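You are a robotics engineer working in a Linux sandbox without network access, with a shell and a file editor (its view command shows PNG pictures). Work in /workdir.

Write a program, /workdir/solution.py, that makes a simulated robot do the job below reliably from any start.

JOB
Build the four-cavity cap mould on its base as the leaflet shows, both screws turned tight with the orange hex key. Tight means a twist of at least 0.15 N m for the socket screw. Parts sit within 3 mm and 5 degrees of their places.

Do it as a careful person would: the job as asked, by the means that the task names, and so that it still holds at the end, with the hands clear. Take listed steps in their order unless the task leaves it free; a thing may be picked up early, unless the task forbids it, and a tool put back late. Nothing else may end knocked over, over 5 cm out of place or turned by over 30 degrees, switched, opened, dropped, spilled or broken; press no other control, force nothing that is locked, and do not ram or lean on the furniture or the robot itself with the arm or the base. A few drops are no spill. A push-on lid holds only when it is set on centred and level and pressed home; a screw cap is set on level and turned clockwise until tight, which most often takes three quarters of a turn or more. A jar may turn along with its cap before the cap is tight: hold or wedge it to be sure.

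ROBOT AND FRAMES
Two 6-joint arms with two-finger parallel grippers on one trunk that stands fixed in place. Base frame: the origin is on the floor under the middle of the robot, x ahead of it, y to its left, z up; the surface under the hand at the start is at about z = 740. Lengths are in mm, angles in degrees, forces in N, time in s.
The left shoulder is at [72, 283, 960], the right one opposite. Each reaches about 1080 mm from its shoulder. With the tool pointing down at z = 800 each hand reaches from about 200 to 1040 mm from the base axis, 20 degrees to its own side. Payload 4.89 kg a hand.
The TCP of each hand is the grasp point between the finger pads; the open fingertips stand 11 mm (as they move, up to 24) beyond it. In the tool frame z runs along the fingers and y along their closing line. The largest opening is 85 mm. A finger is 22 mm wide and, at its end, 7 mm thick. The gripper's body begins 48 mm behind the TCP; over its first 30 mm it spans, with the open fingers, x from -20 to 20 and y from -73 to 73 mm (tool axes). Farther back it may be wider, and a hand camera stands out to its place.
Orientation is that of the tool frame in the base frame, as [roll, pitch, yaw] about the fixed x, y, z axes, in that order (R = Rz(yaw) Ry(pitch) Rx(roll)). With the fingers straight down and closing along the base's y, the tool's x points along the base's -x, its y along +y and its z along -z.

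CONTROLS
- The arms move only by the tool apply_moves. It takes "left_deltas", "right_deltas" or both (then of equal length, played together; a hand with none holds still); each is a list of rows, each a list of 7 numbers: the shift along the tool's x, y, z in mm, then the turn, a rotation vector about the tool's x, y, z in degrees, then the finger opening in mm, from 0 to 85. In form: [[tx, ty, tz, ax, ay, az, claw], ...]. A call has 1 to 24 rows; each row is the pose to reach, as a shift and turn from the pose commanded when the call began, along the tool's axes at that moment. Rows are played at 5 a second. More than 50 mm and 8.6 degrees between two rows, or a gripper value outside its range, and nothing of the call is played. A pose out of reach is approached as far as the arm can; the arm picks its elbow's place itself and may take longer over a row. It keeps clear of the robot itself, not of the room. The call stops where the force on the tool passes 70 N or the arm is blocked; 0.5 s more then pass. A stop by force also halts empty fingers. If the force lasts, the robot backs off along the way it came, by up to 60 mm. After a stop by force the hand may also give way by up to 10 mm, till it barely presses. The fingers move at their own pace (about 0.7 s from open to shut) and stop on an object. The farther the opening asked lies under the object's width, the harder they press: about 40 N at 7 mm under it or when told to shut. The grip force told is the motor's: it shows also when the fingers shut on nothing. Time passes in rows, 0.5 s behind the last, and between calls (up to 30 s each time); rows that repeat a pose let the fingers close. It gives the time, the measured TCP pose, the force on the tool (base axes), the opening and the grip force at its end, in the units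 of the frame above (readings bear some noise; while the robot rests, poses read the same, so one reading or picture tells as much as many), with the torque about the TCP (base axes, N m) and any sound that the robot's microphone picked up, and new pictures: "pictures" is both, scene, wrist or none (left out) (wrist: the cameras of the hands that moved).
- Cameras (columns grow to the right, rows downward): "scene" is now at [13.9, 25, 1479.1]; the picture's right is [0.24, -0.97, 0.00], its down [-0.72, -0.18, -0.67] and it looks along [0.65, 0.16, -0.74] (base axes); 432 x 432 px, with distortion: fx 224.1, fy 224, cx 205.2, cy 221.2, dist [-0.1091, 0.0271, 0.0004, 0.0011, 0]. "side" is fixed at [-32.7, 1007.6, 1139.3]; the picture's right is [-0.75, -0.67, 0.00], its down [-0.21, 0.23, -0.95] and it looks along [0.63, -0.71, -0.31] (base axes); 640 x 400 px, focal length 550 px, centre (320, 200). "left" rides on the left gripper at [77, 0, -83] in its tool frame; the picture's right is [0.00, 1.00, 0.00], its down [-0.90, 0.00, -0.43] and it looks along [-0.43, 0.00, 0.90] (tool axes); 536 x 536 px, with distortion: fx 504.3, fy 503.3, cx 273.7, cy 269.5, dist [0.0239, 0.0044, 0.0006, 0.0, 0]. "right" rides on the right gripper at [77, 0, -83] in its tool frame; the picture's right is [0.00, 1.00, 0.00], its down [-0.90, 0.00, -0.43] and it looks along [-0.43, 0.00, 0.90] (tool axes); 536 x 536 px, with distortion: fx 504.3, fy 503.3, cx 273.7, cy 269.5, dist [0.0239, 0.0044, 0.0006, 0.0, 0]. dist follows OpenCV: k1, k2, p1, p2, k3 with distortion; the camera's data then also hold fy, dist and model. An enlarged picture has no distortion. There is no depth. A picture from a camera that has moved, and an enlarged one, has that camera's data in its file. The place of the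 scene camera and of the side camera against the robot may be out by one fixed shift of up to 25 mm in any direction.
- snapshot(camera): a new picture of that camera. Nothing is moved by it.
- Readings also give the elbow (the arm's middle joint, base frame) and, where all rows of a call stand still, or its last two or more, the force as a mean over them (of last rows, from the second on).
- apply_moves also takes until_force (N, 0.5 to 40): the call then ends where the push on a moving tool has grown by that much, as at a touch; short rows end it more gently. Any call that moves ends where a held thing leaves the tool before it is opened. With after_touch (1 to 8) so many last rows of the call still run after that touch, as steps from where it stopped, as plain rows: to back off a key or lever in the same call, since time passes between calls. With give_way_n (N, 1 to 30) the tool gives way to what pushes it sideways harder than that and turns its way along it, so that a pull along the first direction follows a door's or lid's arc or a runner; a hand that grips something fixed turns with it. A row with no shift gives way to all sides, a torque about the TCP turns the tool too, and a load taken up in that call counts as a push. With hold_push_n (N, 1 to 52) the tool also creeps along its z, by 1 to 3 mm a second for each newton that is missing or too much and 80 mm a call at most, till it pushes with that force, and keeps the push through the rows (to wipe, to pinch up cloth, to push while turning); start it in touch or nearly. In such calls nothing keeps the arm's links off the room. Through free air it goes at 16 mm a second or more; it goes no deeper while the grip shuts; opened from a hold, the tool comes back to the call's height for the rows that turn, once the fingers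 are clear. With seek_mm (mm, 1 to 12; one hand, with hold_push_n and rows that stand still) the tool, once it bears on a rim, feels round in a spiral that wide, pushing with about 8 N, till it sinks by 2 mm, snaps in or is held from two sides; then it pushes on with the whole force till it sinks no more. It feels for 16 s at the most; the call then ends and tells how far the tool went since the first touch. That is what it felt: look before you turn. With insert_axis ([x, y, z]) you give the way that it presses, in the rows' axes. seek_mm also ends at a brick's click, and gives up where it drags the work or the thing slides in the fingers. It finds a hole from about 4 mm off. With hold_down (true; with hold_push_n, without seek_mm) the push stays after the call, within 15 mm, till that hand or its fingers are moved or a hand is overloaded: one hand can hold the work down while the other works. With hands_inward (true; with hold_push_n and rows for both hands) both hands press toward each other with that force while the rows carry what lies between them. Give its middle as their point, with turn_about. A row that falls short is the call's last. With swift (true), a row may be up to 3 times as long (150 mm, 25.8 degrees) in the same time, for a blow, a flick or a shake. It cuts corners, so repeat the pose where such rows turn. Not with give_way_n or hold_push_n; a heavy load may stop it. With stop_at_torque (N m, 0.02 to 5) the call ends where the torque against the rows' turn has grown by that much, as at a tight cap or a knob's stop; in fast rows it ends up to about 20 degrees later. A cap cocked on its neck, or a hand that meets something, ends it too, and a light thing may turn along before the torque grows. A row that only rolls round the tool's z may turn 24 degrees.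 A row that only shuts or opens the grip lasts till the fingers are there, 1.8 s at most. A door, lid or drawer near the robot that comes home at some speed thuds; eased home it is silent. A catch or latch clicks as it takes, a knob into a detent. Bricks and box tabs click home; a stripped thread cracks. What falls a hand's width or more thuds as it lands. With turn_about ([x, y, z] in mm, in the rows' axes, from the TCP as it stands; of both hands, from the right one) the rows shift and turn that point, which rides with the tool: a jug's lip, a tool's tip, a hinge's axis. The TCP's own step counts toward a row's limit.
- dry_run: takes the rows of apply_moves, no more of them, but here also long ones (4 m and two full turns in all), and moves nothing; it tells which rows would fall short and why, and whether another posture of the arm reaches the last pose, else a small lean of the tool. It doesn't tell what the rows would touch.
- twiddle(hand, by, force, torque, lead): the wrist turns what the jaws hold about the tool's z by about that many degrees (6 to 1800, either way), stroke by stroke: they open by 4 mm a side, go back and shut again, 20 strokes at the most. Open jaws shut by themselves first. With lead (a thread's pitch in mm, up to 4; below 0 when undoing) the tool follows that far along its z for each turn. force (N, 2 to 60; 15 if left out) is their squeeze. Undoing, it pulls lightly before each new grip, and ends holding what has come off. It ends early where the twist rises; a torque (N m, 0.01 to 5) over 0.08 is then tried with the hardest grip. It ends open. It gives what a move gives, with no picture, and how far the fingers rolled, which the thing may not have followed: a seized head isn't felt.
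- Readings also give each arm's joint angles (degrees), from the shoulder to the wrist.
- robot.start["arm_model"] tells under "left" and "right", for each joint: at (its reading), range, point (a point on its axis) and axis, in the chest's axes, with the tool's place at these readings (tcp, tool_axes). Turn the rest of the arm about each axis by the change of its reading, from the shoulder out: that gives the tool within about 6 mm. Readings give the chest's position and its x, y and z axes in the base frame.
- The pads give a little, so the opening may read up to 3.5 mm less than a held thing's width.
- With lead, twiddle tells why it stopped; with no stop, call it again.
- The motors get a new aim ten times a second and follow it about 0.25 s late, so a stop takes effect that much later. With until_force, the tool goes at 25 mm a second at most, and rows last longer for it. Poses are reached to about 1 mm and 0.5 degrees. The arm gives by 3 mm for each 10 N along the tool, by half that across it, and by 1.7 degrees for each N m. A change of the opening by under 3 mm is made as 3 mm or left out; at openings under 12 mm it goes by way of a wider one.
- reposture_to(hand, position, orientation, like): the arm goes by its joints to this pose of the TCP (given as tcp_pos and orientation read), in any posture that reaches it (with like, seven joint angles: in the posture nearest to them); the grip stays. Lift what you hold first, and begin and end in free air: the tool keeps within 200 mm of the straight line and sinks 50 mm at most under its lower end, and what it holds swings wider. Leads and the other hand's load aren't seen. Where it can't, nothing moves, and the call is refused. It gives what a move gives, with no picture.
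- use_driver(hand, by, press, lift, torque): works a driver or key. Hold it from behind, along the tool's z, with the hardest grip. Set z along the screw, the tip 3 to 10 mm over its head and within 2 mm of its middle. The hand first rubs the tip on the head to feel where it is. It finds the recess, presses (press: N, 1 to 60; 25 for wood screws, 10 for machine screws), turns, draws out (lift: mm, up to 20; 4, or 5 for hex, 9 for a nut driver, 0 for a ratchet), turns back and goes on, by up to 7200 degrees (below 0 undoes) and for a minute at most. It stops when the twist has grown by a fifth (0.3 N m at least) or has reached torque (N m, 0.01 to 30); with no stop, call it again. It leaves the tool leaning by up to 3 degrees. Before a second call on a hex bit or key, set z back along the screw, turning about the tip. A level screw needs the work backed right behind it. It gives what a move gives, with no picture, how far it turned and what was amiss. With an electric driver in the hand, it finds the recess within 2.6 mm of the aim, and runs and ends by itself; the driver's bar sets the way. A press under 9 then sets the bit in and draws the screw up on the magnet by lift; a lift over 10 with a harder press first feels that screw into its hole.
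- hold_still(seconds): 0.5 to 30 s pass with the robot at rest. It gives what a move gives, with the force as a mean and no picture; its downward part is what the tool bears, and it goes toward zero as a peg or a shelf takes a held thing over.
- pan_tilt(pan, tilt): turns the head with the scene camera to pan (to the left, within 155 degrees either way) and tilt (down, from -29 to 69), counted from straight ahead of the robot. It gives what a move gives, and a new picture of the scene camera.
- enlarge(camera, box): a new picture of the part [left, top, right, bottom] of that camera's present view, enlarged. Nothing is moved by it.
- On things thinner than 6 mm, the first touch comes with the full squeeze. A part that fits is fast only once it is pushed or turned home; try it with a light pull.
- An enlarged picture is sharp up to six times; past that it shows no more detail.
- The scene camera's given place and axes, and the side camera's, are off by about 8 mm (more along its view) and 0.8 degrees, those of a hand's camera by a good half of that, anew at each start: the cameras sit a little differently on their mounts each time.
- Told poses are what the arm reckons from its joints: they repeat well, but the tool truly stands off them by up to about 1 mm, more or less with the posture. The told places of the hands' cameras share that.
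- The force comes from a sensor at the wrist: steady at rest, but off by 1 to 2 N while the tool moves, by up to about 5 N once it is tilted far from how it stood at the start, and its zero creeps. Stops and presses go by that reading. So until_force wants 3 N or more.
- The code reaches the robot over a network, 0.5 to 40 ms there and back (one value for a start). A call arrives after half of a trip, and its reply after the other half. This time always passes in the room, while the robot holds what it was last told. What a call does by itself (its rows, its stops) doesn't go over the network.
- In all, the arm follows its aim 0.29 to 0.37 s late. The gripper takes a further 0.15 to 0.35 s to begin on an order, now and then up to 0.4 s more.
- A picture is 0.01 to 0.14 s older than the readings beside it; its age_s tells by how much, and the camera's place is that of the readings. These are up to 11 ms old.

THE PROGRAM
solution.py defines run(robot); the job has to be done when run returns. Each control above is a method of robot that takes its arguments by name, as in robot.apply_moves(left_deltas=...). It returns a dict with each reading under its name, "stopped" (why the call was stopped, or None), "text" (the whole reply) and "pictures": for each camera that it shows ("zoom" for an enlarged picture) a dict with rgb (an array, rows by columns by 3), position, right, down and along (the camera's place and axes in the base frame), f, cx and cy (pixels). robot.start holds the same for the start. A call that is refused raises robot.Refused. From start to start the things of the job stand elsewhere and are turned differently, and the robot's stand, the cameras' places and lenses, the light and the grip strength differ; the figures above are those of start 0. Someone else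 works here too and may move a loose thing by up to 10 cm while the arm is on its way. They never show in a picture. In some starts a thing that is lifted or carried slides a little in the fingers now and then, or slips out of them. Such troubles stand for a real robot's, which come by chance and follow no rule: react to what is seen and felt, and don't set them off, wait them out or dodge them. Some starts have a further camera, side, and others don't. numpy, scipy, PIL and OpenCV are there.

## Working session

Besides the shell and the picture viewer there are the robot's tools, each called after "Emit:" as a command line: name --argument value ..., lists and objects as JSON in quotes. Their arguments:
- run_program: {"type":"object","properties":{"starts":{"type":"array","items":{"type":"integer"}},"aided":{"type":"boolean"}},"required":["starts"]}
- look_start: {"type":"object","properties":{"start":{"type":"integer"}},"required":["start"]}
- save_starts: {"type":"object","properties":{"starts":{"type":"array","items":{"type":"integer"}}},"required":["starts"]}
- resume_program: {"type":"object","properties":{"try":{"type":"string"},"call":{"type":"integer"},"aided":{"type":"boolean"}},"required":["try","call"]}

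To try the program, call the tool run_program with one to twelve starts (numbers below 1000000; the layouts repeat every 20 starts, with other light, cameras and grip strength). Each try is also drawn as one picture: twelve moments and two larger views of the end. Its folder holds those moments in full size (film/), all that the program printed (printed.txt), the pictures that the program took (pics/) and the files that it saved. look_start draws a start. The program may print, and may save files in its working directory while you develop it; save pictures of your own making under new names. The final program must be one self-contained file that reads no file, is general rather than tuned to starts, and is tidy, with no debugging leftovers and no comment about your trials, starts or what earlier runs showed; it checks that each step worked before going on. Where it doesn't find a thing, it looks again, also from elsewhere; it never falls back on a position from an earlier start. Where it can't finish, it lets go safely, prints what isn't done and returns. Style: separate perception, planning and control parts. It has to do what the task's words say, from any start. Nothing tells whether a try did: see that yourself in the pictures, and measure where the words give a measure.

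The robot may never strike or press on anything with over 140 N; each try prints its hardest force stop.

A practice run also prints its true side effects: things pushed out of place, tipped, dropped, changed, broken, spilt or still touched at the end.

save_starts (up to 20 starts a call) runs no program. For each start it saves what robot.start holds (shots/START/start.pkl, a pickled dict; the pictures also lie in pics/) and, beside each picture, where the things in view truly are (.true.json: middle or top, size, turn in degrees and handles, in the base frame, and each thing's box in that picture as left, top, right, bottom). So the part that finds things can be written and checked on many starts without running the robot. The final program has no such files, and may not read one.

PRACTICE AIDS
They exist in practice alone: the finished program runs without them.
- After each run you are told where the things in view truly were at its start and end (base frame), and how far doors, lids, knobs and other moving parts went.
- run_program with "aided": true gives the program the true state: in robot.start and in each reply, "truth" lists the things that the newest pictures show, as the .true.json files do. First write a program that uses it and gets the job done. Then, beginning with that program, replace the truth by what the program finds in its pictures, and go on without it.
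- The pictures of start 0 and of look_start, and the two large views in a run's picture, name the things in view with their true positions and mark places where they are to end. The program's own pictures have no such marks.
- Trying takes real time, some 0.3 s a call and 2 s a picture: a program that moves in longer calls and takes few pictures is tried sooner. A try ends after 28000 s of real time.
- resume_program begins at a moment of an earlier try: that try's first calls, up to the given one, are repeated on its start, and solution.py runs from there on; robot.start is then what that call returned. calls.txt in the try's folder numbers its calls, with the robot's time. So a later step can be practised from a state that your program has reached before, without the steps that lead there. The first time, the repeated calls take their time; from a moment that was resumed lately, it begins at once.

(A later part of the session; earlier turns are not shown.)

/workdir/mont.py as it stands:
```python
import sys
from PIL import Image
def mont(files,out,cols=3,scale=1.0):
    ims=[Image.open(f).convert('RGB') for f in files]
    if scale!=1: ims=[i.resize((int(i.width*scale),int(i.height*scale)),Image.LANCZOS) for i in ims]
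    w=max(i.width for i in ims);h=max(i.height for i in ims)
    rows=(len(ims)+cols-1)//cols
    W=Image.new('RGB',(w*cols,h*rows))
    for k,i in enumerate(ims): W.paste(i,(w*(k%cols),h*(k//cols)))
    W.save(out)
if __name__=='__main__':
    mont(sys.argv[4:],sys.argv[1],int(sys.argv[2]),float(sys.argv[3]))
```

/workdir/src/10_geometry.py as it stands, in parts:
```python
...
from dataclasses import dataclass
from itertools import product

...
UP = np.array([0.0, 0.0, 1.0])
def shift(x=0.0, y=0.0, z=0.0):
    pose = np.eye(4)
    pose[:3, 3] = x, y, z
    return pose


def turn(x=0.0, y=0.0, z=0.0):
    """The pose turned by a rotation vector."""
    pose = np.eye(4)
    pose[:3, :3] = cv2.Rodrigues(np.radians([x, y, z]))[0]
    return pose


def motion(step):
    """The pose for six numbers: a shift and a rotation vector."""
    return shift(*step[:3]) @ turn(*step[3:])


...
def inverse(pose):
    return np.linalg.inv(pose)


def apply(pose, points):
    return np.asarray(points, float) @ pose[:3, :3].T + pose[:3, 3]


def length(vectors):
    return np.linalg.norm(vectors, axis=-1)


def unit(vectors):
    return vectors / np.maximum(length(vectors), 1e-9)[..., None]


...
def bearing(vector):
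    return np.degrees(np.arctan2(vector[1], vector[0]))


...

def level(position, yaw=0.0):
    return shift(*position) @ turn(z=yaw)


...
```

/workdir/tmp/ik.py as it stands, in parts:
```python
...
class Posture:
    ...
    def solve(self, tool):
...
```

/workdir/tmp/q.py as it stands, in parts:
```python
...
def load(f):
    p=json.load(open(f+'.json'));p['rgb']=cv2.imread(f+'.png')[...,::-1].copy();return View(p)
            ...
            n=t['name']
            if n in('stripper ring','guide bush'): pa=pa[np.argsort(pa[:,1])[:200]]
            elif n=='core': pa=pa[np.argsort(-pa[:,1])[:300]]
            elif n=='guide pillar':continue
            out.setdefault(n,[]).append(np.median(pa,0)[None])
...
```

```bash
cd /workdir && python3 mont.py tmp/a.png 5 0.65 runs/005_start1/pics/0{10,22,26}_left.png runs/007_start1/pics/{099,109}_left.png runs/008_start1/pics/{133_left,139_zoom}.png runs/009_start1/pics/{168,174,180}_left.png runs/013_start1/pics/{245_zoom,288_left}.png runs/014_start1/pics/{301,346,355}_left.png runs/015_start1/pics/{373,386,399,416,421}_left.png
```

```text
(no output)
```

View /workdir/tmp/a.png

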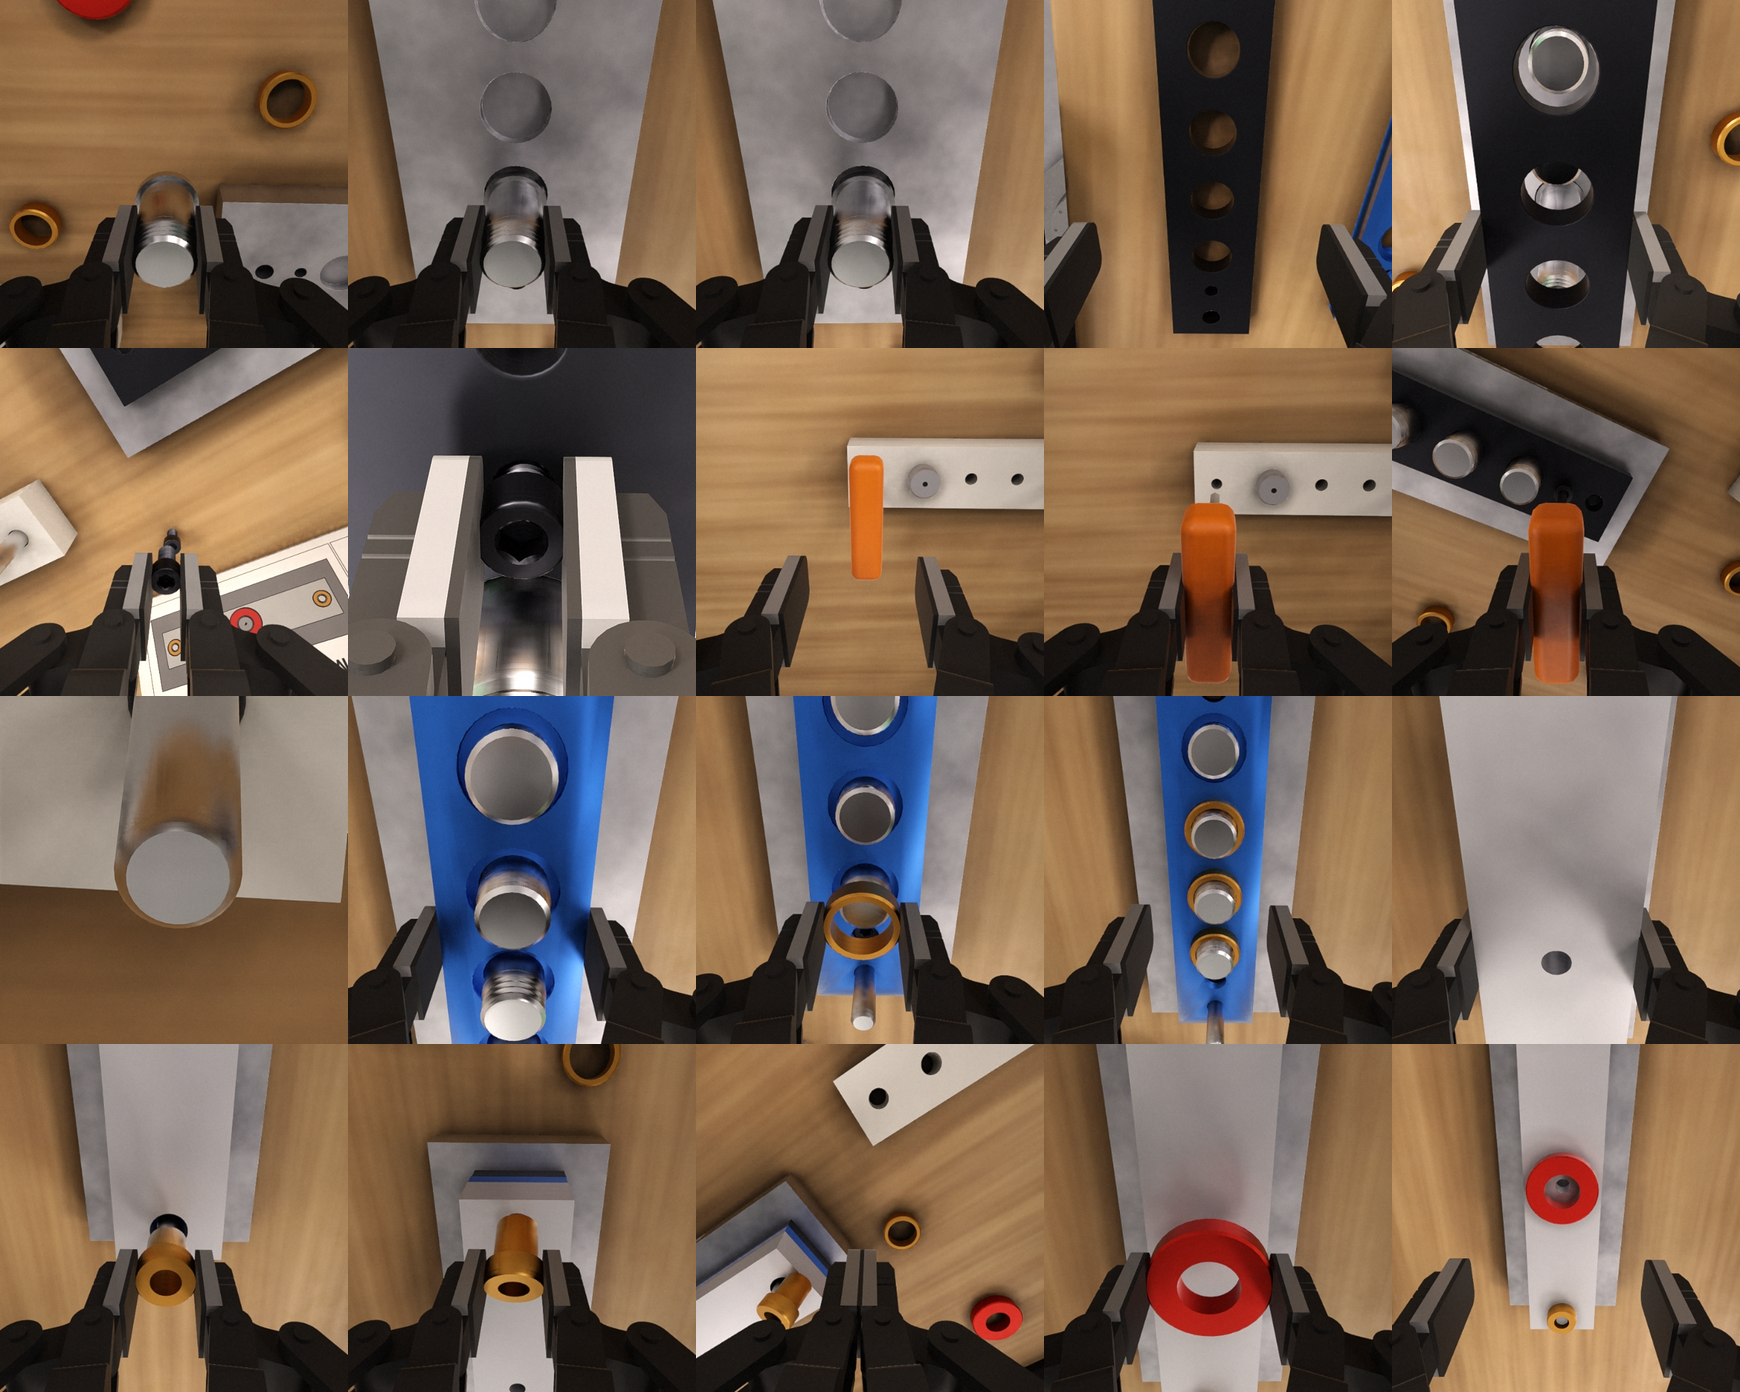

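```bash
cd /workdir && cat > src/20_kit.py <<'E'
# ======================================================================================
# The kit: what its parts look like and where each belongs
# ======================================================================================

WOOD, STEEL, BRASS, BLUE, RED, BLACK = range(6)


def circle(radius, height, x=0.0):
    """An edge, like all edges an array of points, each with its direction: n x 2 x 3."""
    angles = np.linspace(0, 2 * np.pi, int(14 + 2 * radius), endpoint=False)
    spokes = np.c_[np.cos(angles), np.sin(angles), 0 * angles]
    return np.stack([[x, 0, height] + radius * spokes, np.cross(UP, spokes)], axis=1)


def line(start, end):
    start, end = np.array(start, float), np.array(end, float)
    count = int(2 + length(end - start) / 4)
    points = start + np.outer((np.arange(count) + 0.5) / count, end - start)
    return np.stack([points, np.tile(unit(end - start), (count, 1))], axis=1)


def flanks(start, end, radius, eye):
    """The two outlines of a rod, as the eye sees them."""
    axis = line(start, end)
    point, direction = axis[0]
    toward = eye - point - (eye - point) @ direction * direction
    near = min(1.0, radius / max(length(toward), 1e-9))
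    aside = np.sqrt(1 - near**2) * np.cross(direction, unit(toward))
    return [axis + [radius * (near * unit(toward) + side * aside), np.zeros(3)] for side in (-1, 1)]


class Turned:
    """A round solid, given by the corners (radius, height) of its profile from the foot up."""

    def __init__(self, *profile):
        self.profile = np.array(profile, float)
        radius = self.profile[:, 0].max()
        self.bounds = np.array([[-radius, -radius, profile[0][1]], [radius, radius, profile[-1][1]]])

    def distance(self, points):
        radii, heights = self.profile.T
        flat = np.stack([length(points[..., :2]), points[..., 2]], axis=-1)
        corners = np.vstack([[0, heights[0]], self.profile, [0, heights[-1]]])
        sides, offsets = np.diff(corners, axis=0), flat[..., None, :] - corners[:-1]
        along = np.clip((offsets * sides).sum(-1) / (sides**2).sum(-1), 0, 1)
        gap = length(offsets - along[..., None] * sides).min(-1)
        inside = flat[..., 0] < np.interp(flat[..., 1], heights, radii, left=-1, right=-1)
        return np.where(inside, -gap, gap)

    def edges(self, eye):
        edges = [circle(radius, height) for radius, height in self.profile]
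        for (radius, low), (next_radius, high) in zip(self.profile, self.profile[1:]):
            if radius == next_radius:
                edges += flanks([0, 0, low], [0, 0, high], radius, eye)
        return edges


class Block:
    """A box about the origin of its frame, its edges sharp or rounded."""

    def __init__(self, size, frame=None, rounding=0.0):
        self.frame = shift(z=size[2] / 2) if frame is None else frame
        self.half, self.rounding = np.array(size) / 2 - rounding, rounding
        corners = apply(self.frame, np.array(list(product((-0.5, 0.5), repeat=3))) * size)
        self.bounds = np.array([corners.min(0), corners.max(0)])

    def distance(self, points):
        beyond = np.abs(apply(inverse(self.frame), points)) - self.half
        return length(np.maximum(beyond, 0)) + np.minimum(beyond.max(-1), 0) - self.rounding

    def edges(self, eye):
        edges = []
        for axis, a, b in product(range(3), (-1, 1), (-1, 1)):
            ends = apply(self.frame, np.roll([[-1, a, b], [1, a, b]], axis, axis=1) * self.half)
            edges += flanks(*ends, self.rounding, eye) if self.rounding else [line(*ends)]
        return edges


@dataclass(eq=False)
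class Shape:
    """A kind of thing. Its origin is the middle of its foot and its length lies along x."""

    name: str
    colour: int
    solids: tuple
    holes: tuple = ()  # (x, radius) of each opening in the top face
    grip_width: float = 0.0
    grip_level: float = 0.0  # of the fingertips, above the foot

    def __post_init__(self):
        corners = np.vstack([solid.bounds for solid in self.solids])
        self.bounds = np.array([corners.min(0), corners.max(0)])
        self.radius, self.height = self.bounds[1, 1], self.bounds[1, 2]
        self.round = all(isinstance(solid, Turned) for solid in self.solids)

    def distance(self, points):
        return np.min([solid.distance(points) for solid in self.solids], axis=0)

    def edges(self, eye):
        rims = [circle(radius, self.height, x) for x, radius in self.holes]
        return np.vstack(rims + [edge for solid in self.solids for edge in solid.edges(eye)])

    def beyond_outline(self, flat):
        """How far points (x, y) lie outside the shape, seen from above."""
        if self.round:
            return length(flat) - self.radius
        return (np.abs(flat) - self.bounds[1, :2]).max(-1)

    def on_top_face(self, flat):
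        inside = self.beyond_outline(flat) < -1.0
        for x, radius in self.holes:
            inside &= length(flat - [x, 0]) > radius
        return inside


@dataclass(eq=False)
class Thing:
    shape: Shape
    pose: np.ndarray

    @property
    def top(self):
        return apply(self.pose, [0, 0, self.shape.height])

    @property
    def middle(self):
        return apply(self.pose, self.shape.bounds.mean(0))

    def distance(self, points, horizon):
        """The distance of points from the thing, worked out no farther than the horizon."""
        local = apply(inverse(self.pose), points)
        low, high = self.shape.bounds
        near = ((local > low - horizon) & (local < high + horizon)).all(-1)
        gaps = np.full(near.shape, float(horizon))
        if near.any():
            gaps[near] = np.minimum(horizon, self.shape.distance(local[near]))
        return gaps


def pairs(*holes):
    return tuple((side * x, radius) for x, radius in holes for side in (-1, 1))


def plate(name, colour, height, holes, grip_level=2.0):
    return Shape(name, colour, (Block((268, 56, height)),), holes, 56.0, grip_level)


def turned(name, colour, profile, bore, grip_width, grip_level):
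    return Shape(name, colour, (Turned(*profile),), ((0, bore),) if bore else (), grip_width, grip_level)


BASE = Shape("mould base", STEEL, (Block((300, 110, 25)),),
             pairs((21, 15.3), (63, 15.3), (92, 4.15), (117, 6.35)))
RETAINER = plate("core retainer plate", BLACK, 12, pairs((21, 12.85), (63, 12.85), (92, 4.15), (117, 6.35)))
STRIPPER = plate("stripper plate", BLUE, 12, pairs((21, 16.75), (63, 16.75), (92, 7.5), (117, 6.15)))
CAVITY = plate("cavity plate", STEEL, 26, pairs((117, 9.75)) + ((0, 5.3),), grip_level=4.0)
CORE = turned("core", STEEL, [(15, 0), (15, 6), (12.3, 6), (12.3, 36), (11.75, 46.4), (10.2, 48)], 0, 24.6, 20)
SCREW = turned("socket screw", BLACK, [(4, 0), (4, 16), (6.5, 16), (6.5, 24)], 3.2, 13.0, 14.5)
PILLAR = turned("guide pillar", STEEL, [(6, 0), (6, 75.8), (4.8, 77)], 0, 12.0, 54)
RING = turned("stripper ring", BRASS, [(16.4, 0), (16.4, 11), (15.45, 12)], 12.75, 32.6, 5.5)
BUSH = turned("guide bush", BRASS, [(9.3, 0), (9.3, 22), (12.4, 22), (12.4, 31.2), (11.6, 32)], 6.35, 24.5, 23.5)
SPRUE = turned("sprue bush", STEEL, [(5, 0), (5, 12), (12, 12), (12, 24.8), (10.8, 26)], 2.0, 24.0, 14.5)
LOCATOR = turned("locating ring", RED, [(24.8, 0), (24.8, 11), (23.85, 12)], 12.3, 49.6, 2.0)
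KEY = Shape("hex key", BRASS, (Turned((3.2, 0), (3.2, 100)), Block((72, 18, 20), shift(z=110), rounding=5)),
            grip_width=18.0, grip_level=92.5)
HOLDER = Shape("holder", STEEL, (Block((230, 50, 34)),), ((-95, 6.6), (-55, 6.6), (-18, 4.7), (18, 4.7), (97, 4.16)))
LEAFLET = Shape("leaflet", STEEL, (Block((419, 300, 2), turn(x=57.7) @ shift(y=150, z=-1)),))
LEAFLET_FOOT = Shape("foot of the leaflet", STEEL, (Block((419, 50, 4)),))

# What stands in the holder, and where in the holder's frame.
IN_HOLDER = ((PILLAR, level((-95, 0, 5))), (PILLAR, level((-55, 0, 5))),
             (SPRUE, level((56, 0, 22))), (KEY, level((97, 0, 5), 90)))
LOOSE = {CORE: 4, RING: 4, BUSH: 2, SCREW: 2, LOCATOR: 1}


@dataclass(frozen=True)
class Seat:
    """The place of one part in the mould."""

    shape: Shape
    x: float  # along the base, from its middle
    level: float  # of the part's foot, above the table
    lead: float  # how far above that level the part first meets the mould


CAVITY_XS, SCREW_XS, PILLAR_XS = (-63, -21, 21, 63), (-92, 92), (-117, 117)
BEFORE_TIGHTENING = ([Seat(CORE, x, 19, 6) for x in CAVITY_XS] + [Seat(RETAINER, 0, 25, 42)]
                     + [Seat(SCREW, x, 25, 12) for x in SCREW_XS])
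AFTER_TIGHTENING = ([Seat(PILLAR, x, 5, 32) for x in PILLAR_XS] + [Seat(STRIPPER, 0, 37, 45)]
                    + [Seat(RING, x, 45, 22) for x in CAVITY_XS] + [Seat(CAVITY, 0, 49, 33)]
                    + [Seat(BUSH, x, 53, 29) for x in PILLAR_XS]
                    + [Seat(SPRUE, 0, 63, 12), Seat(LOCATOR, 0, 75, 14)])
SCREW_TRAVEL = 4.0  # from resting on the thread to tight
SOCKET_DEPTH = 4.4
TIGHT_TORQUE = 0.15  # N m


E
cat > src/25_hand.py <<'E'
# ======================================================================================
# The hand
# ======================================================================================

WIDE_OPEN = 85.0
CAMERA = shift(77, 0, -83) @ turn(y=-25.63) @ turn(z=90)  # as designed, in the tool frame


def fingertips(opening):
    """How far the fingertips stand beyond the TCP."""
    return np.interp(opening, [25, 40, 56, 70, 85], [24.5, 22.6, 20, 17, 11])


def finger_sections(opening, side):
    """Cross-sections of one finger from its tip back, each as its corners in the tool frame."""
    tip, inner = fingertips(opening), opening / 2
    sections = [(tip, 11, inner + 7.5), (tip - 15, 11, inner + 12), (tip - 30, 11, inner + 18),
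                (tip - 48, 18, inner + 33), (-70, 20, 72)]
    return np.array([[[x, side * y, z] for x in (-half, 0, half) for y in (inner, outer)]
                     for z, half, outer in sections])


E
cat > src/30_perception.py <<'E'
# ======================================================================================
# Perception
# ======================================================================================

# log(red / green) and log(blue / green) of each colour, less those of the table's wood.
TINTS = np.array([[0, 0], [-0.25, 0.41], [0.25, -0.55], [-1.05, 1.1], [1.5, 0.3]], np.float32)
FAINT_EDGE = 0.07  # the contrast at which an edge counts half


def sample(image, pixels, interpolation=cv2.INTER_LINEAR):
    grid = np.clip(pixels, -1, 4096).astype(np.float32).reshape(len(pixels), -1, 2)
    values = cv2.remap(image, grid, None, interpolation, borderMode=cv2.BORDER_REPLICATE)
    return values.reshape(pixels.shape[:-1] + image.shape[2:])


def tones(rgb, blur, floor):
    """Brightness, redness and blueness of each pixel, on a log scale."""
    red, green, blue = cv2.split(np.log(cv2.GaussianBlur(rgb.astype(np.float32), (0, 0), blur) + floor))
    return cv2.merge([green, red - green, blue - green])


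def told_pose(picture):
    pose = shift(*picture["position"])
    left, _, right = np.linalg.svd(np.c_[picture["right"], picture["down"], picture["along"]])
    pose[:3, :3] = left @ right
    return pose


class Camera:
    """A hand's camera: how it sits on its mount, and the tint in which it shows the table."""

    def __init__(self):
        self.mount, self.calibrated, self.wood = np.eye(4), False, None

    def learn_wood(self, views):
        tints = np.vstack([tones(view.rgb, 1.0, 6)[::4, ::4, 1:].reshape(-1, 2) for view in views])
        warmth = tints[:, 0] - tints[:, 1]
        self.wood = np.median(tints[(warmth > 0.35) & (warmth < 1.0)], axis=0)


class View:
    """One picture of a hand's camera."""

    def __init__(self, picture, camera, opening):
        self.rgb, self.camera, self.opening = np.asarray(picture["rgb"], np.uint8), camera, opening
        self.told = told_pose(picture)
        self.tool = self.told @ inverse(CAMERA)
        self.focal = np.array([picture["f"], picture.get("fy", picture["f"])])
        self.centre = np.array([picture["cx"], picture["cy"]]) - 0.5
        self.distortion = picture.get("dist", np.zeros(5))
        self.size = np.array(self.rgb.shape[1::-1])

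    @property
    def pose(self):
        return self.told @ self.camera.mount

    @property
    def eye(self):
        return self.pose[:3, 3]

    def project(self, points):
        local = apply(inverse(self.pose), points)
        x, y = np.moveaxis(local[..., :2] / np.maximum(local[..., 2:], 1.0), -1, 0)
        k1, k2, p1, p2, k3 = self.distortion
        square = np.minimum(x * x + y * y, 1.0)
        gain = 1 + square * (k1 + square * (k2 + square * k3)) + 2 * (p1 * y + p2 * x)
        return np.stack([x * gain + p2 * square, y * gain + p1 * square], -1) * self.focal + self.centre

    def pixel_size(self, point):
        return max(apply(inverse(self.pose), point)[2], 50.0) / self.focal[0]

    def frames(self, points):
        pixels = self.project(points)
        return ((pixels > 3) & (pixels < self.size - 4)).all(-1)

    def shows(self, points):
        """Which points lie in the picture and not behind the fingers."""
        mask = np.zeros(self.rgb.shape[:2], np.uint8)
        margin = 3 if self.camera.calibrated else 40
        for side in (-1, 1):
            sections = self.project(apply(self.tool, finger_sections(self.opening, side)))
            for first, second in zip(sections, sections[1:]):
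                hull = cv2.convexHull(np.vstack([first, second]).astype(np.int32))
                cv2.fillConvexPoly(mask, hull, 1)
                cv2.polylines(mask, [hull], True, 1, margin)
        return self.frames(points) & (sample(mask, self.project(points), cv2.INTER_NEAREST) == 0)

    @cached_property
    def colours(self):
        tone = tones(self.rgb, 0.7, 6)
        labels = length(tone[:, :, None, 1:] - self.camera.wood - TINTS).argmin(-1).astype(np.uint8)
        brightness = tone[..., 0]
        usual = np.median(brightness[labels == WOOD] if np.mean(labels == WOOD) > 0.05 else brightness)
        labels[(labels <= STEEL) & (brightness < usual - 0.95)] = BLACK
        return labels

    def colours_at(self, points):
        return sample(self.colours, self.project(points), cv2.INTER_NEAREST)


@lru_cache(maxsize=6)
def slopes(view, blur):
    """The picture's gradients, scaled so that a step reads as its contrast."""
    tone = tones(view.rgb, blur, 15) * np.float32([0.7, 1.2, 1.0])
    return [cv2.Sobel(tone, -1, dx, 1 - dx, scale=np.hypot(blur, 1.0) * 2.5 / 8) for dx in (1, 0)]


def edge_contrast(view, pixels, normals, blur):
    """The squared contrast across and along an edge that is thought to run through these pixels."""
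    by_x, by_y = (sample(image, pixels) for image in slopes(view, blur))
    nx, ny = normals[..., :1].astype(np.float32), normals[..., 1:].astype(np.float32)
    return ((by_x * nx + by_y * ny) ** 2).sum(-1), ((by_x * ny - by_y * nx) ** 2).sum(-1)


def edge_likeness(across, along):
    return across / (across + 6 * along + FAINT_EDGE**2)


def edge_pixels(view, edges):
    pixels = view.project(edges[:, 0])
    directions = unit(view.project(edges[:, 0] + 0.1 * edges[:, 1]) - pixels)
    return pixels, directions[:, ::-1] * [1, -1]


def carried(edges, move):
    return np.stack([apply(move, edges[:, 0]), edges[:, 1] @ move[:3, :3].T], axis=1)


def unhidden(points, eye, things):
    """Which points have none of the things between them and the eye."""
    reaches = np.cumsum(np.minimum(0.6 * 1.25 ** np.arange(36), 5.0))
    rays = points[:, None] + unit(eye - points)[:, None] * reaches[:, None]
    free = np.ones(len(points), bool)
    for thing in things:
        free[free] = (thing.distance(rays[free], 0.0) > -0.12).all(1)
    return free


def visible_edges(view, things, others=(), held=False):
    edges = np.vstack([carried(thing.shape.edges(apply(inverse(thing.pose), view.eye)), thing.pose)
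                       for thing in things])
    edges = edges[view.frames(edges[:, 0]) if held else view.shows(edges[:, 0])]
    return edges[unhidden(edges[:, 0], view.eye, [*things, *others])]


def match_edges(view, edges, band):
    """For each model edge point: the nearest picture edge within a band, its normal, a weight."""
    pixels, normals = edge_pixels(view, edges)
    offsets = np.arange(-np.ceil(2 * band), np.ceil(2 * band) + 1) / 2
    across, along = edge_contrast(view, pixels[:, None] + offsets[:, None] * normals[:, None], normals[:, None], 0.8)
    before, here, after = across[:, :-2], across[:, 1:-1], across[:, 2:]
    merit = edge_likeness(here, along[:, 1:-1]) * ((here >= before) & (here > after))
    best = np.arange(len(edges)), (merit * here**0.1 * np.exp(-((offsets[1:-1] / band) ** 2))).argmax(1)
    peak = (before[best] - after[best]) / np.minimum(before[best] - 2 * here[best] + after[best], -1e-9)
    found = offsets[1:-1][best[1]] + np.clip(peak, -1, 1) / 4
    return pixels + found[:, None] * normals, normals, merit[best] ** 2


@dataclass
class Fit:
    """A rigid move that lays the model on the picture, and the share of its edges found there."""

    move: np.ndarray
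    support: float = 0.0
    count: int = 0


class Locator:
    """Finds things that stay together in a view, within a leeway about the axes of a pivot."""

    def __init__(self, view, things, pivot, leeway, others=(), held=False):
        self.view, self.things, self.others, self.held = view, things, others, held
        self.pivot, self.leeway = pivot, np.array(leeway, float)
        self.pixel = view.pixel_size(pivot[:3, 3])
        self.grain = max(0.8, 1.5 * self.pixel, self.leeway[:3].max() / 12)

    def best(self):
        fits = [(self.refined(step), step) for step in [np.zeros(6), *self.likely_steps()]]
        return max(fits, key=lambda pair: pair[0].support - 0.01 * pair[1].any())[0]

    def move(self, step):
        return self.pivot @ motion(step) @ inverse(self.pivot)

    def edges(self, step):
        moved = [Thing(thing.shape, self.move(step) @ thing.pose) for thing in self.things]
        return visible_edges(self.view, moved, self.others, self.held)

    def likely_steps(self, wanted=4):
        """Tries a grid of shifts and turns against the blurred picture."""
        def grid(reaches, spacing):
            return np.array(list(product(*[np.arange(-n, n + 1) * spacing for n in reaches // spacing])))

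        edges = self.edges(np.zeros(6))
        if len(edges) < 12:
            return []
        lever = np.percentile(length(edges[:, 0] - self.pivot[:3, 3]), 80)
        shifts = grid(self.leeway[:3], self.grain)
        blur, ranked = round(max(0.8, 0.45 * self.grain / self.pixel), 1), []
        for rotation in grid(self.leeway[3:], min(5.0, np.degrees(1.5 * self.grain / lever))):
            step = np.r_[0, 0, 0, rotation]
            trial = self.edges(step) if length(rotation) > 6 else carried(edges, self.move(step))
            trial = trial[:: 1 + len(trial) // 250]
            if len(trial) >= 12:
                pixels = self.view.project(trial[:, 0] + (shifts @ self.pivot[:3, :3].T)[:, None])
                normals = edge_pixels(self.view, trial)[1]
                scores = edge_likeness(*edge_contrast(self.view, pixels, normals, blur)).mean(1)
                for _ in range(2):
                    top = scores.argmax()
                    ranked.append((scores[top], np.r_[shifts[top], rotation]))
                    scores[length(shifts - shifts[top]) < 2.1 * self.grain] = 0
        return [step for score, step in sorted(ranked, key=lambda pair: -pair[0])[:wanted] if score and step.any()]

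    def refined(self, step):
        """Draws the model onto the nearest edges, by robust least squares."""
        edges = self.edges(step)
        if len(edges) < 12:
            return Fit(np.eye(4))
        edges = carried(edges, inverse(self.move(step)))
        noise = np.hypot(0.3, 0.15 / self.pixel)
        stiffness = np.diag(np.maximum(self.leeway / 2, 1e-4) ** -2)
        for band in np.maximum(np.array([1.5, 1.2, 0.9, 0.7, 0.7]) * self.grain / self.pixel, 2.0):
            targets, normals, weights = match_edges(self.view, carried(edges, self.move(step)), band)

            def misses(trial):
                return ((self.view.project(apply(self.move(trial), edges[:, 0])) - targets) * normals).sum(1)

            miss = misses(step)
            slope = np.array([misses(step + 0.01 * axis) - miss for axis in np.eye(6)]).T / 0.01
            for _ in range(3):
                trust = weights / (1 + (3 * miss / band) ** 2) * 30 / len(edges) / noise**2
                change = np.linalg.solve(slope.T * trust @ slope + stiffness, -slope.T * trust @ miss - stiffness @ step)
                step, miss = step + change, miss + slope @ change
        pixels, normals = edge_pixels(self.view, carried(edges, self.move(step)))
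        blur = round(max(0.8, 0.2 / self.pixel), 1)
        support = edge_likeness(*edge_contrast(self.view, pixels, normals, blur)).mean()
        return Fit(self.move(step), float(support), len(edges))


def face_share(view, thing):
    """How much of the thing's top face shows its own colour."""
    low, high = thing.shape.bounds
    flat = np.array(list(product(np.linspace(low[0], high[0], 25), np.linspace(low[1], high[1], 25))))
    flat = flat[thing.shape.on_top_face(flat)]
    points = apply(thing.pose, np.c_[flat, np.full(len(flat), high[2])])
    points = points[view.shows(points)]
    return np.mean(view.colours_at(points) == thing.shape.colour) if len(points) else 0.0


class Plan:
    """The views laid together on one level plane, as seen from straight above."""

    def __init__(self, views, height, cell):
        reached = []
        for view, corner in product(views, product((0, 1), repeat=2)):
            ray = view.pose[:3, :3] @ np.r_[(view.size * corner - view.centre) / view.focal, 1]
            reached.append((view.eye + ray * (view.eye[2] - height) / max(-ray[2], 0.4))[:2])
        low, high = np.min(reached, axis=0), np.max(reached, axis=0)
        xs, ys = np.meshgrid(np.arange(low[0], high[0], cell), np.arange(low[1], high[1], cell))
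        self.points = np.dstack([xs, ys, np.full(xs.shape, height)])
        self.layers = [np.where(view.shows(self.points), view.colours_at(self.points), 255) for view in views]
        self.covers = np.sum([layer != 255 for layer in self.layers], axis=0)

    def share(self, colour):
        votes = np.sum([layer == colour for layer in self.layers], axis=0)
        return (votes / np.maximum(self.covers, 1)).astype(np.float32)


def colour_patches(views, shape, table, wanted):
    """Poses at which a patch of the shape's colour has about the outline of its top."""
    cell = 1.5 if shape.round else 4.0
    plan = Plan(views, table + shape.height, cell)
    own, seen = plan.share(shape.colour), (plan.covers > 0).astype(np.float32)
    steps = np.arange(-(half := int((length(shape.bounds[1, :2]) + 20) / cell)), half + 1) * cell
    best, best_yaw = np.zeros_like(own), np.zeros_like(own)

    def mean(image, region):
        return cv2.filter2D(image, -1, np.float32(region / region.sum()), borderType=cv2.BORDER_CONSTANT)

    for yaw in [0] if shape.round else range(0, 180, 3):
        flat = np.dstack(np.meshgrid(steps, steps)) @ turn(z=yaw)[:2, :2]
        face, beyond = shape.on_top_face(flat), shape.beyond_outline(flat)
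        around = (beyond > 1.5 * cell) & (beyond < 4.5 * cell)
        score = mean(own, face) / np.maximum(mean(seen, face), 0.7)
        score *= mean(seen - own, around) / np.maximum(mean(seen, around), 0.7)
        best_yaw[score > best] = yaw
        best = np.maximum(best, score)
    poses = []
    while len(poses) < wanted and best.max() > 0.3:
        top = np.unravel_index(best.argmax(), best.shape)
        poses.append(level([*plan.points[top][:2], table], best_yaw[top]))
        best[length(plan.points - plan.points[top]) < max(14.0, 0.3 * shape.bounds[1, 0])] = 0
    return poses


def table_leeway(view, shape, reach):
    """The leeway of a thing on the table; an uncalibrated camera needs some in height and tilt too."""
    slack = 0.0 if view.camera.calibrated else 1.0
    return [reach, reach, 1.4 * slack, 0.3 * slack, 0.3 * slack, 0 if shape.round else reach / 4]


def sighting(views, shape, pose, others=(), reach=12.0):
    """Checks a supposed thing in every view that shows it. Gives its merit and the thing."""
    found = []
    for view in views:
        fit = Locator(view, [Thing(shape, pose)], pose, table_leeway(view, shape, reach), others).best()
        if fit.count >= 25:
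            thing = Thing(shape, fit.move @ pose)
            colour = 1.0 if shape is LEAFLET else min(1.0, face_share(view, thing) / 0.6)
            found.append((fit.count, fit.support * colour, thing))
    if not found:
        return 0.0, Thing(shape, pose)
    fullest = max(count for count, _, _ in found)
    _, merit, thing = max(found, key=lambda entry: entry[1] * min(entry[0], 0.8 * fullest))
    return merit, Thing(shape, level([*thing.pose[:2, 3], pose[2, 3]], bearing(thing.pose[:2, 0])))


E
sed -i 's/^from itertools import product/from functools import cached_property, lru_cache\nfrom itertools import product/' src/10_geometry.py
cat > build.py <<'E'
import glob,sys
parts=sorted(glob.glob('/workdir/src/[0-9]*.py'))
text=''.join(open(p).read() for p in parts).rstrip()+'\n'
open('/workdir/sol.py','w').write(text)
if len(sys.argv)>1:
    for extra in sys.argv[1:]:
        if extra!='final': text+='\n\n'+open(extra).read()
    open('/workdir/solution.py','w').write(text)
E
cat > dbg.py <<'E'
import numpy as np,cv2,pickle,json,glob,time
from sol import *
np.set_printoptions(precision=2,suppress=True,linewidth=170)
def draw(view,things,others=(),held=False,scale=1,crop=None,col=(0,255,0),img=None,text=None):
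    im=cv2.resize(view.rgb[...,::-1],None,fx=scale,fy=scale,interpolation=cv2.INTER_CUBIC) if img is None else img
    if things:
        e=visible_edges(view,things,others,held)
        for p in (view.project(e[:,0])+.5)*scale: cv2.circle(im,(int(p[0]),int(p[1])),1 if scale>1 else 0,col,-1)
    if crop:
        c=((view.project(things[0].middle)+.5)*scale).astype(int);im=cv2.copyMakeBorder(im,*[crop]*4,0);c=np.clip(c,0,536*scale)
        im=im[c[1]+crop//2:c[1]+crop//2+crop,c[0]+crop//2:c[0]+crop//2+crop].copy()
    if text: cv2.putText(im,text,(3,14),0,.45,(0,255,255))
    return im
def sheet(ims,cols,out='/workdir/tmp/a.png'):
    ims=list(ims)
    while len(ims)%cols: ims.append(np.zeros_like(ims[0]))
    cv2.imwrite(out,np.vstack([np.hstack(ims[i:i+cols]) for i in range(0,len(ims),cols)]))
def truth(n):
    return json.load(open(glob.glob(f'/workdir/shots/{n%20}/pics/*scene.true.json')[0]))['things']
def survey(n):
    d=pickle.load(open(glob.glob(f'/workdir/runs/*_start{n}/survey.pkl')[-1],'rb'))
    cams={'left':Camera(),'right':Camera()};views=[View(p,cams[p['side']],85) for p in d]
    for c in cams.values(): c.learn_wood([v for v in views if v.camera is c])
    return views
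def picture(path):
    p=json.load(open(path.replace('.png','.json')));p['rgb']=cv2.imread(path)[...,::-1].copy();return p
E
python3 build.py; cat runs/015_start1/pics/386_left.json; cat > tmp/t1.py <<'E'
import sys;sys.path.insert(0,'/workdir')
from dbg import *
n=int(sys.argv[1]);views=survey(n);T=truth(n)
for sh in [BASE,RETAINER,STRIPPER,CAVITY,HOLDER,LEAFLET_FOOT]:
    t=time.time();ps=colour_patches(views,sh,740,4);t1=time.time()-t
    if sh is LEAFLET_FOOT: ps=[p@turn(z=a)@shift(y=-25) for p in ps for a in (0,180)];sh=LEAFLET
    out=[sighting(views,sh,p) for p in ps]
    print(sh.name,'%.1f %.1f'%(t1,time.time()-t),[(round(float(m),2),*map(round,th.pose[:2,3]),round(bearing(th.pose[:2,0]))) for m,th in out],[(x['centre'][:2],x['yaw']) for x in T if x['name']==sh.name])
for sh in LOOSE:
    t=time.time();out=[(*sighting([v],sh,p),i) for i,v in enumerate(views) for p in colour_patches([v],sh,740,10)]
    tr=[x['centre'][:2] for x in T if x['name']==sh.name]
    print(sh.name,len(out),'%.1f'%(time.time()-t),[(round(float(m),2),*map(round,th.pose[:2,3]),'T' if any(length(th.pose[:2,3]-c)<16 for c in tr) else '') for m,th,i in sorted(out,key=lambda x:-x[0])[:16]])
E
python3 tmp/t1.py 20
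```

```text
{"position": [451.6, 18.4, 953.0], "right": [-0.9999, 0.0118, -0.0025], "down": [0.0096, 0.8997, 0.4364], "along": [0.0074, 0.4364, -0.8997], "f": 504.3, "cx": 273.7, "cy": 269.5, "fy": 503.3, "dist": [0.0239, 0.0044, 0.0006, 0.0, 0], "model": "radial", "age_s": 0.022}mould base 1.6 2.6 [(0.53, 558, 209, 75), (0.38, 221, 363, 90), (0.35, 221, 321, 90), (0.4, 222, 139, 90)] [([563.0, 207.0], -105.0)]
core retainer plate 1.3 2.7 [(0.79, 361, 455, 91), (0.56, 361, 415, 91), (0.65, 360, 499, 91), (0.22, 640, -475, 177)] [([362.0, 450.0], -89.0)]
stripper plate 1.3 2.4 [(0.81, 526, 556, 81), (0.73, 520, 513, 81), (0.59, 533, 597, 81), (0.49, 505, 469, 82)] [([524.0, 554.0], -99.0)]
cavity plate 1.5 2.5 [(0.69, 722, 570, 77), (0.58, 620, -130, 90), (0.53, 620, -97, 90), (0.48, 730, 605, 77)] [([722.0, 572.0], 76.0)]
holder 1.1 1.9 [(0.58, 618, -114, 90), (0.49, 617, -149, 90), (0.36, 712, 554, 77), (0.35, 723, 596, 78)] []
leaflet 1.4 3.1 [(0.46, 782, 206, 90), (0.97, 743, 206, -89), (0.49, 781, 626, 77), (0.71, 722, 646, -103), (0.76, 139, 69, 91), (0.27, 82, 62, -90), (0.35, 656, -196, 90), (0.46, 593, -203, -90)] []
core 80 3.3 [(0.7, 423, -252, 'T'), (0.7, 429, -6, 'T'), (0.7, 416, -254, 'T'), (0.69, 349, 156, 'T'), (0.69, 437, -4, 'T'), (0.68, 346, 146, 'T'), (0.67, 418, -260, 'T'), (0.67, 693, 54, 'T'), (0.42, 189, -81, ''), (0.37, 629, -6, ''), (0.37, 209, -76, ''), (0.35, 191, -228, ''), (0.35, 617, -163, ''), (0.32, 636, -210, ''), (0.31, 230, -7, ''), (0.31, 183, 197, '')]
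stripper ring 28 1.4 [(0.9, 370, -118, 'T'), (0.89, 368, -111, 'T'), (0.86, 505, -206, 'T'), (0.85, 503, -199, 'T'), (0.84, 375, -109, 'T'), (0.83, 511, -198, 'T'), (0.83, 712, -222, 'T'), (0.81, 512, -48, 'T'), (0.81, 377, -116, 'T'), (0.81, 713, -229, 'T'), (0.8, 513, -204, 'T'), (0.77, 505, -51, 'T'), (0.61, 704, -24, ''), (0.47, 618, -176, ''), (0.47, 618, -177, ''), (0.45, 621, -257, '')]
guide bush 33 1.5 [(0.89, 402, 243, 'T'), (0.89, 411, 244, 'T'), (0.84, 700, -25, 'T'), (0.57, 505, -198, ''), (0.56, 505, -198, ''), (0.54, 703, -226, ''), (0.54, 703, -226, ''), (0.51, 705, -222, ''), (0.49, 505, -49, ''), (0.48, 505, -49, ''), (0.45, 374, -117, ''), (0.45, 374, -117, ''), (0.44, 609, -182, ''), (0.42, 613, -250, ''), (0.42, 612, -250, ''), (0.4, 678, -180, '')]
socket screw 80 3.3 [(0.8, 460, -89, ''), (0.78, 503, 30, ''), (0.73, 468, -86, ''), (0.72, 511, 31, ''), (0.7, 534, 648, ''), (0.69, 500, 18, ''), (0.6, 458, -81, ''), (0.55, 530, 89, ''), (0.5, 504, 463, ''), (0.46, 541, 104, ''), (0.45, 390, 63, ''), (0.44, 386, 66, ''), (0.44, 590, 325, ''), (0.43, 538, 91, ''), (0.42, 500, -204, ''), (0.42, 379, -117, '')]
locating ring 4 1.0 [(0.93, 388, 69, ''), (0.91, 380, 66, ''), (0.89, 384, 57, ''), (0.84, 376, 56, '')]
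```

```bash
cd /workdir && python3 - <<'E'
s=open('src/30_perception.py').read()
i=s.index('def table_leeway')
s=s[:i]+'''def moved(things, move):
    return [Thing(thing.shape, move @ thing.pose) for thing in things]


def on_table(view, things, reach, others=()):
    """Fits things that stand on the table together. An uncalibrated camera needs more leeway."""
    slack = 0.0 if view.camera.calibrated else 1.0
    leeway = [reach, reach, 1.4 * slack, 0.3 * slack, 0.3 * slack, 0 if things[0].shape.round else reach / 4]
    return Locator(view, things, things[0].pose, leeway, others).best()


def wood_share(view, thing):
    """How much of the table just around the thing shows as bare wood."""
    low, high = thing.shape.bounds
    flat = np.array(list(product(*[np.linspace(low[axis] - 14, high[axis] + 14, 12) for axis in (0, 1)])))
    rim = flat[np.maximum(low[:2] - flat, flat - high[:2]).max(1) > 13]
    points = apply(thing.pose, np.c_[rim, np.zeros(len(rim))])
    points = points[view.shows(points)]
    return np.mean(view.colours_at(points) == WOOD) if len(points) else 0.0


def sighting(views, things, others=()):
    """Checks supposed things, the first of which carries the rest. Gives a merit and the things."""
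    counts, merits, found = [], [], []
    for view in views:
        fit = on_table(view, things, 12.0, others)
        if fit.count >= 25:
            first = moved(things, fit.move)[0]
            colour = 1.0 if first.shape is LEAFLET else min(1.0, face_share(view, first) / 0.5)
            counts.append(fit.count)
            merits.append(fit.support * colour * min(1.0, wood_share(view, first) / 0.35))
            found.append(level([*first.pose[:2, 3], things[0].pose[2, 3]], bearing(first.pose[:2, 0])))
    if not found:
        return 0.0, things
    pose = found[np.argmax(np.multiply(counts, merits))]
    return np.average(merits, weights=counts), moved(things, pose @ inverse(things[0].pose))


def large_candidates(views, shape, table):
    if shape is LEAFLET:
        groups = [[Thing(shape, pose @ turn(z=yaw) @ shift(y=-25))]
                  for pose in colour_patches(views, LEAFLET_FOOT, table, 4) for yaw in (0, 180)]
    elif shape is HOLDER:
        filled = [Thing(HOLDER, np.eye(4))] + [Thing(*entry) for entry in IN_HOLDER]
        groups = [moved(filled, pose @ turn(z=yaw)) for pose in colour_patches(views, shape, table, 4) for yaw in (0, 180)]
    else:
        groups = [[Thing(shape, pose)] for pose in colour_patches(views, shape, table, 4)]
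    return [sighting(views, group) for group in groups]


def small_candidates(views, shape, table, others):
    return [sighting([view], [Thing(shape, pose)], others)
            for view in views for pose in colour_patches([view], shape, table, 10)
            if not any(overlap(Thing(shape, pose), other) for other in others)]


def overlap(a, b):
    """Whether two supposed things claim the same spot of the table."""
    def within(first, second):
        low, high = second.shape.bounds[:, :2]
        spot = apply(inverse(second.pose), first.middle)[:2]
        return ((spot > low) & (spot < high)).all()

    return within(a, b) or within(b, a) or length((a.middle - b.middle)[:2]) < 17


def discover(views, wanted, table, known):
    """Finds up to so many things of each wanted shape on the table, besides the known ones."""
    found = []
    for small in (False, True):
        candidates = []
        for shape in [shape for shape in wanted if shape.round == small]:
            candidates += (small_candidates(views, shape, table, known + found) if small
                           else large_candidates(views, shape, table))
        for merit, group in sorted(candidates, key=lambda entry: -entry[0]):
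            shape = group[0].shape
            if (merit > (0.55 if small else 0.4) and sum(thing.shape is shape for thing in found) < wanted[shape]
                    and not any(overlap(group[0], other) for other in known + found)):
                found += group
    return found


def calibrate(camera, views, things):
    """Finds how the camera sits on its mount, so that all views agree on where the things are.

    Gives the move that brings each thing to its place; all share one rise, that of the table.
    """
    def moves(values):
        return [thing.pose @ level([x, y, values[6]], yaw) @ inverse(thing.pose)
                for thing, (x, y, yaw) in zip(things, values[7:].reshape(-1, 3))]

    def misses(values):
        camera.mount, placed = motion(values[:6]), moves(values)
        return np.concatenate([values / spread] + [
            weights * ((view.project(apply(placed[index], points)) - targets) * normals).sum(1)
            for view, index, points, targets, normals, weights in matches])

    spread = np.r_[[30.0] * 3, [3.0] * 3, 6.0, np.ravel([[60, 60, 0.01 if t.shape.round else 10] for t in things])]
    values = np.zeros(len(spread))
    for reach in (14.0, 2.0):
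        matches = []
        placed = [Thing(thing.shape, move @ thing.pose) for thing, move in zip(things, moves(values))]
        for view, (index, thing) in product(views, enumerate(placed)):
            others = [other for other in placed if other is not thing]
            fit = on_table(view, [thing], reach, others)
            if fit.count >= 40 and fit.support > 0.4:
                edges = visible_edges(view, moved([thing], fit.move), others)
                targets, normals, weights = match_edges(view, edges, 2.5)
                points = apply(things[index].pose @ inverse(fit.move @ thing.pose), edges[:, 0])
                matches.append((view, index, points, targets, normals, np.sqrt(weights * 50 / len(edges))))
        values = least_squares(misses, values, loss="soft_l1", f_scale=0.3, x_scale="jac", max_nfev=15).x
        camera.mount, camera.calibrated = motion(values[:6]), True
    return moves(values)


'''
open('src/30_perception.py','w').write(s)
E
python3 build.py; cat > tmp/t2.py <<'E'
import sys;sys.path.insert(0,'/workdir')
from dbg import *
for n in map(int,sys.argv[1:]):
    views=survey(n);T=truth(n);t=time.time()
    want={BASE:1,RETAINER:1,STRIPPER:1,CAVITY:1,HOLDER:1,LEAFLET:1,**LOOSE}
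    f=discover(views,want,740,[])
    err=[min([length(th.middle[:2]-x['centre'][:2]) for th in f if th.shape.name==x['name']]+[999]) for x in T]
    print(n,'%.1fs'%(time.time()-t),len(f),np.round(err).astype(int),[(th.shape.name[:7],*map(round,th.pose[:2,3]),round(bearing(th.pose[:2,0]))) for th in f if th.shape in(SCREW,LOCATOR,LEAFLET,HOLDER)])
    print('   ',[(s.name[:5],[round(float(m),2) for m,_ in large_candidates(views,s,740)]) for s in (BASE,CAVITY,HOLDER,LEAFLET)])
sheet([draw(v,f) for v in views],4)
E
python3 tmp/t2.py 20 22 27 28 29 39
```

```text
20 33.0s 23 [ 5  5  6  2  9  3 10  9  4 10  6  2  2  8  2  7] [('leaflet', 743, 206, -89), ('holder', 617, -114, -90), ('locatin', 388, 69, 0), ('socket ', 460, -89, 0), ('socket ', 503, 30, 0)]
    [('mould', [0.62, 0.35, 0.29, 0.38]), ('cavit', [0.7, 0.45, 0.5, 0.49]), ('holde', [0.43, 0.54, 0.3, 0.33, 0.26, 0.26, 0.23, 0.26]), ('leafl', [0.38, 0.94, 0.49, 0.68, 0.0, 0.01, 0.27, 0.35])]
22 34.6s 23 [5 4 4 5 4 5 2 5 2 5 7 4 5 6 5 4] [('holder', 514, -192, -94), ('leaflet', 922, -278, 90), ('locatin', 376, -354, 0), ('socket ', 270, -296, 0), ('socket ', 372, -157, 0)]
    [('mould', [0.87, 0.55, 0.55, 0.41]), ('cavit', [0.92, 0.55, 0.51, 0.54]), ('holde', [0.5, 0.75, 0.27, 0.28, 0.3, 0.29, 0.4, 0.36]), ('leafl', [0.43, 0.45, 0.65, 0.58, 0.31, 0.39, 0.34, 0.4])]
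27 29.7s 23 [3 3 4 4 2 2 3 3 4 4 4 4 4 4 4 4] [('holder', 563, -168, -90), ('leaflet', 233, 429, 90), ('locatin', 347, -306, 0), ('socket ', 428, -57, 0), ('socket ', 525, -115, 0)]
    [('mould', [0.88, 0.56, 0.42, 0.43]), ('cavit', [0.88, 0.37, 0.35, 0.37]), ('holde', [0.52, 0.76, 0.25, 0.24, 0.25, 0.28, 0.38, 0.35]), ('leafl', [0.46, 0.39, 0.57, 0.37, 0.5, 0.32, 0.42, 0.31])]
28 35.3s 23 [1 1 1 1 2 0 9 7 9 8 6 7 9 8 9 6] [('holder', 515, -7, -96), ('leaflet', 360, -346, -180), ('locatin', 235, 213, 0), ('socket ', 518, -145, 0), ('socket ', 344, 125, 0)]
    [('mould', [0.86, 0.47, 0.47, 0.23]), ('cavit', [0.92, 0.48, 0.54, 0.5]), ('holde', [0.46, 0.66, 0.27, 0.24, 0.23, 0.25, 0.32, 0.35]), ('leafl', [0.55, 0.5, 0.42, 0.4, 0.41, 0.17, 0.39, 0.48])]
29 40.9s 23 [7 8 6 8 6 4 8 4 3 4 4 4 4 9 5 3] [('leaflet', 934, 536, 90), ('holder', 532, -190, -66), ('locatin', 371, -321, 0), ('socket ', 413, -107, 0), ('socket ', 456, -87, 0)]
    [('mould', [0.9, 0.61, 0.55, 0.14]), ('cavit', [0.89, 0.54, 0.48, 0.5]), ('holde', [0.5, 0.76, 0.25, 0.26, 0.29, 0.26, 0.21, 0.2]), ('leafl', [0.89, 0.8, 0.37, 0.78, 0.33, 0.33, 0.28, 0.33])]
39 39.4s 23 [6 6 6 7 8 7 8 6 5 6 5 6 6 5 6 7] [('leaflet', 780, 181, -85), ('holder', 667, -100, -90), ('locatin', 506, -228, 0), ('socket ', 722, -18, 0), ('socket ', 746, -149, 0)]
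    [('mould', [0.89, 0.56, 0.58, 0.0]), ('cavit', [0.91, 0.47, 0.48, 0.51]), ('holde', [0.53, 0.75, 0.24, 0.26, 0.29, 0.29, 0.37, 0.33]), ('leafl', [0.65, 0.57, 0.56, 0.96, 0.52, 0.32, 0.24, 0.35])]
```

```bash
cd /workdir && python3 - <<'E'
from dbg import *
ims=[]
for n in (22,27,28,29):
    v=survey(n);ims+=[cv2.resize(v[i].rgb[...,::-1],(400,400)) for i in (0,6)]
sheet(ims,4)
E
```

```text
(no output)
```

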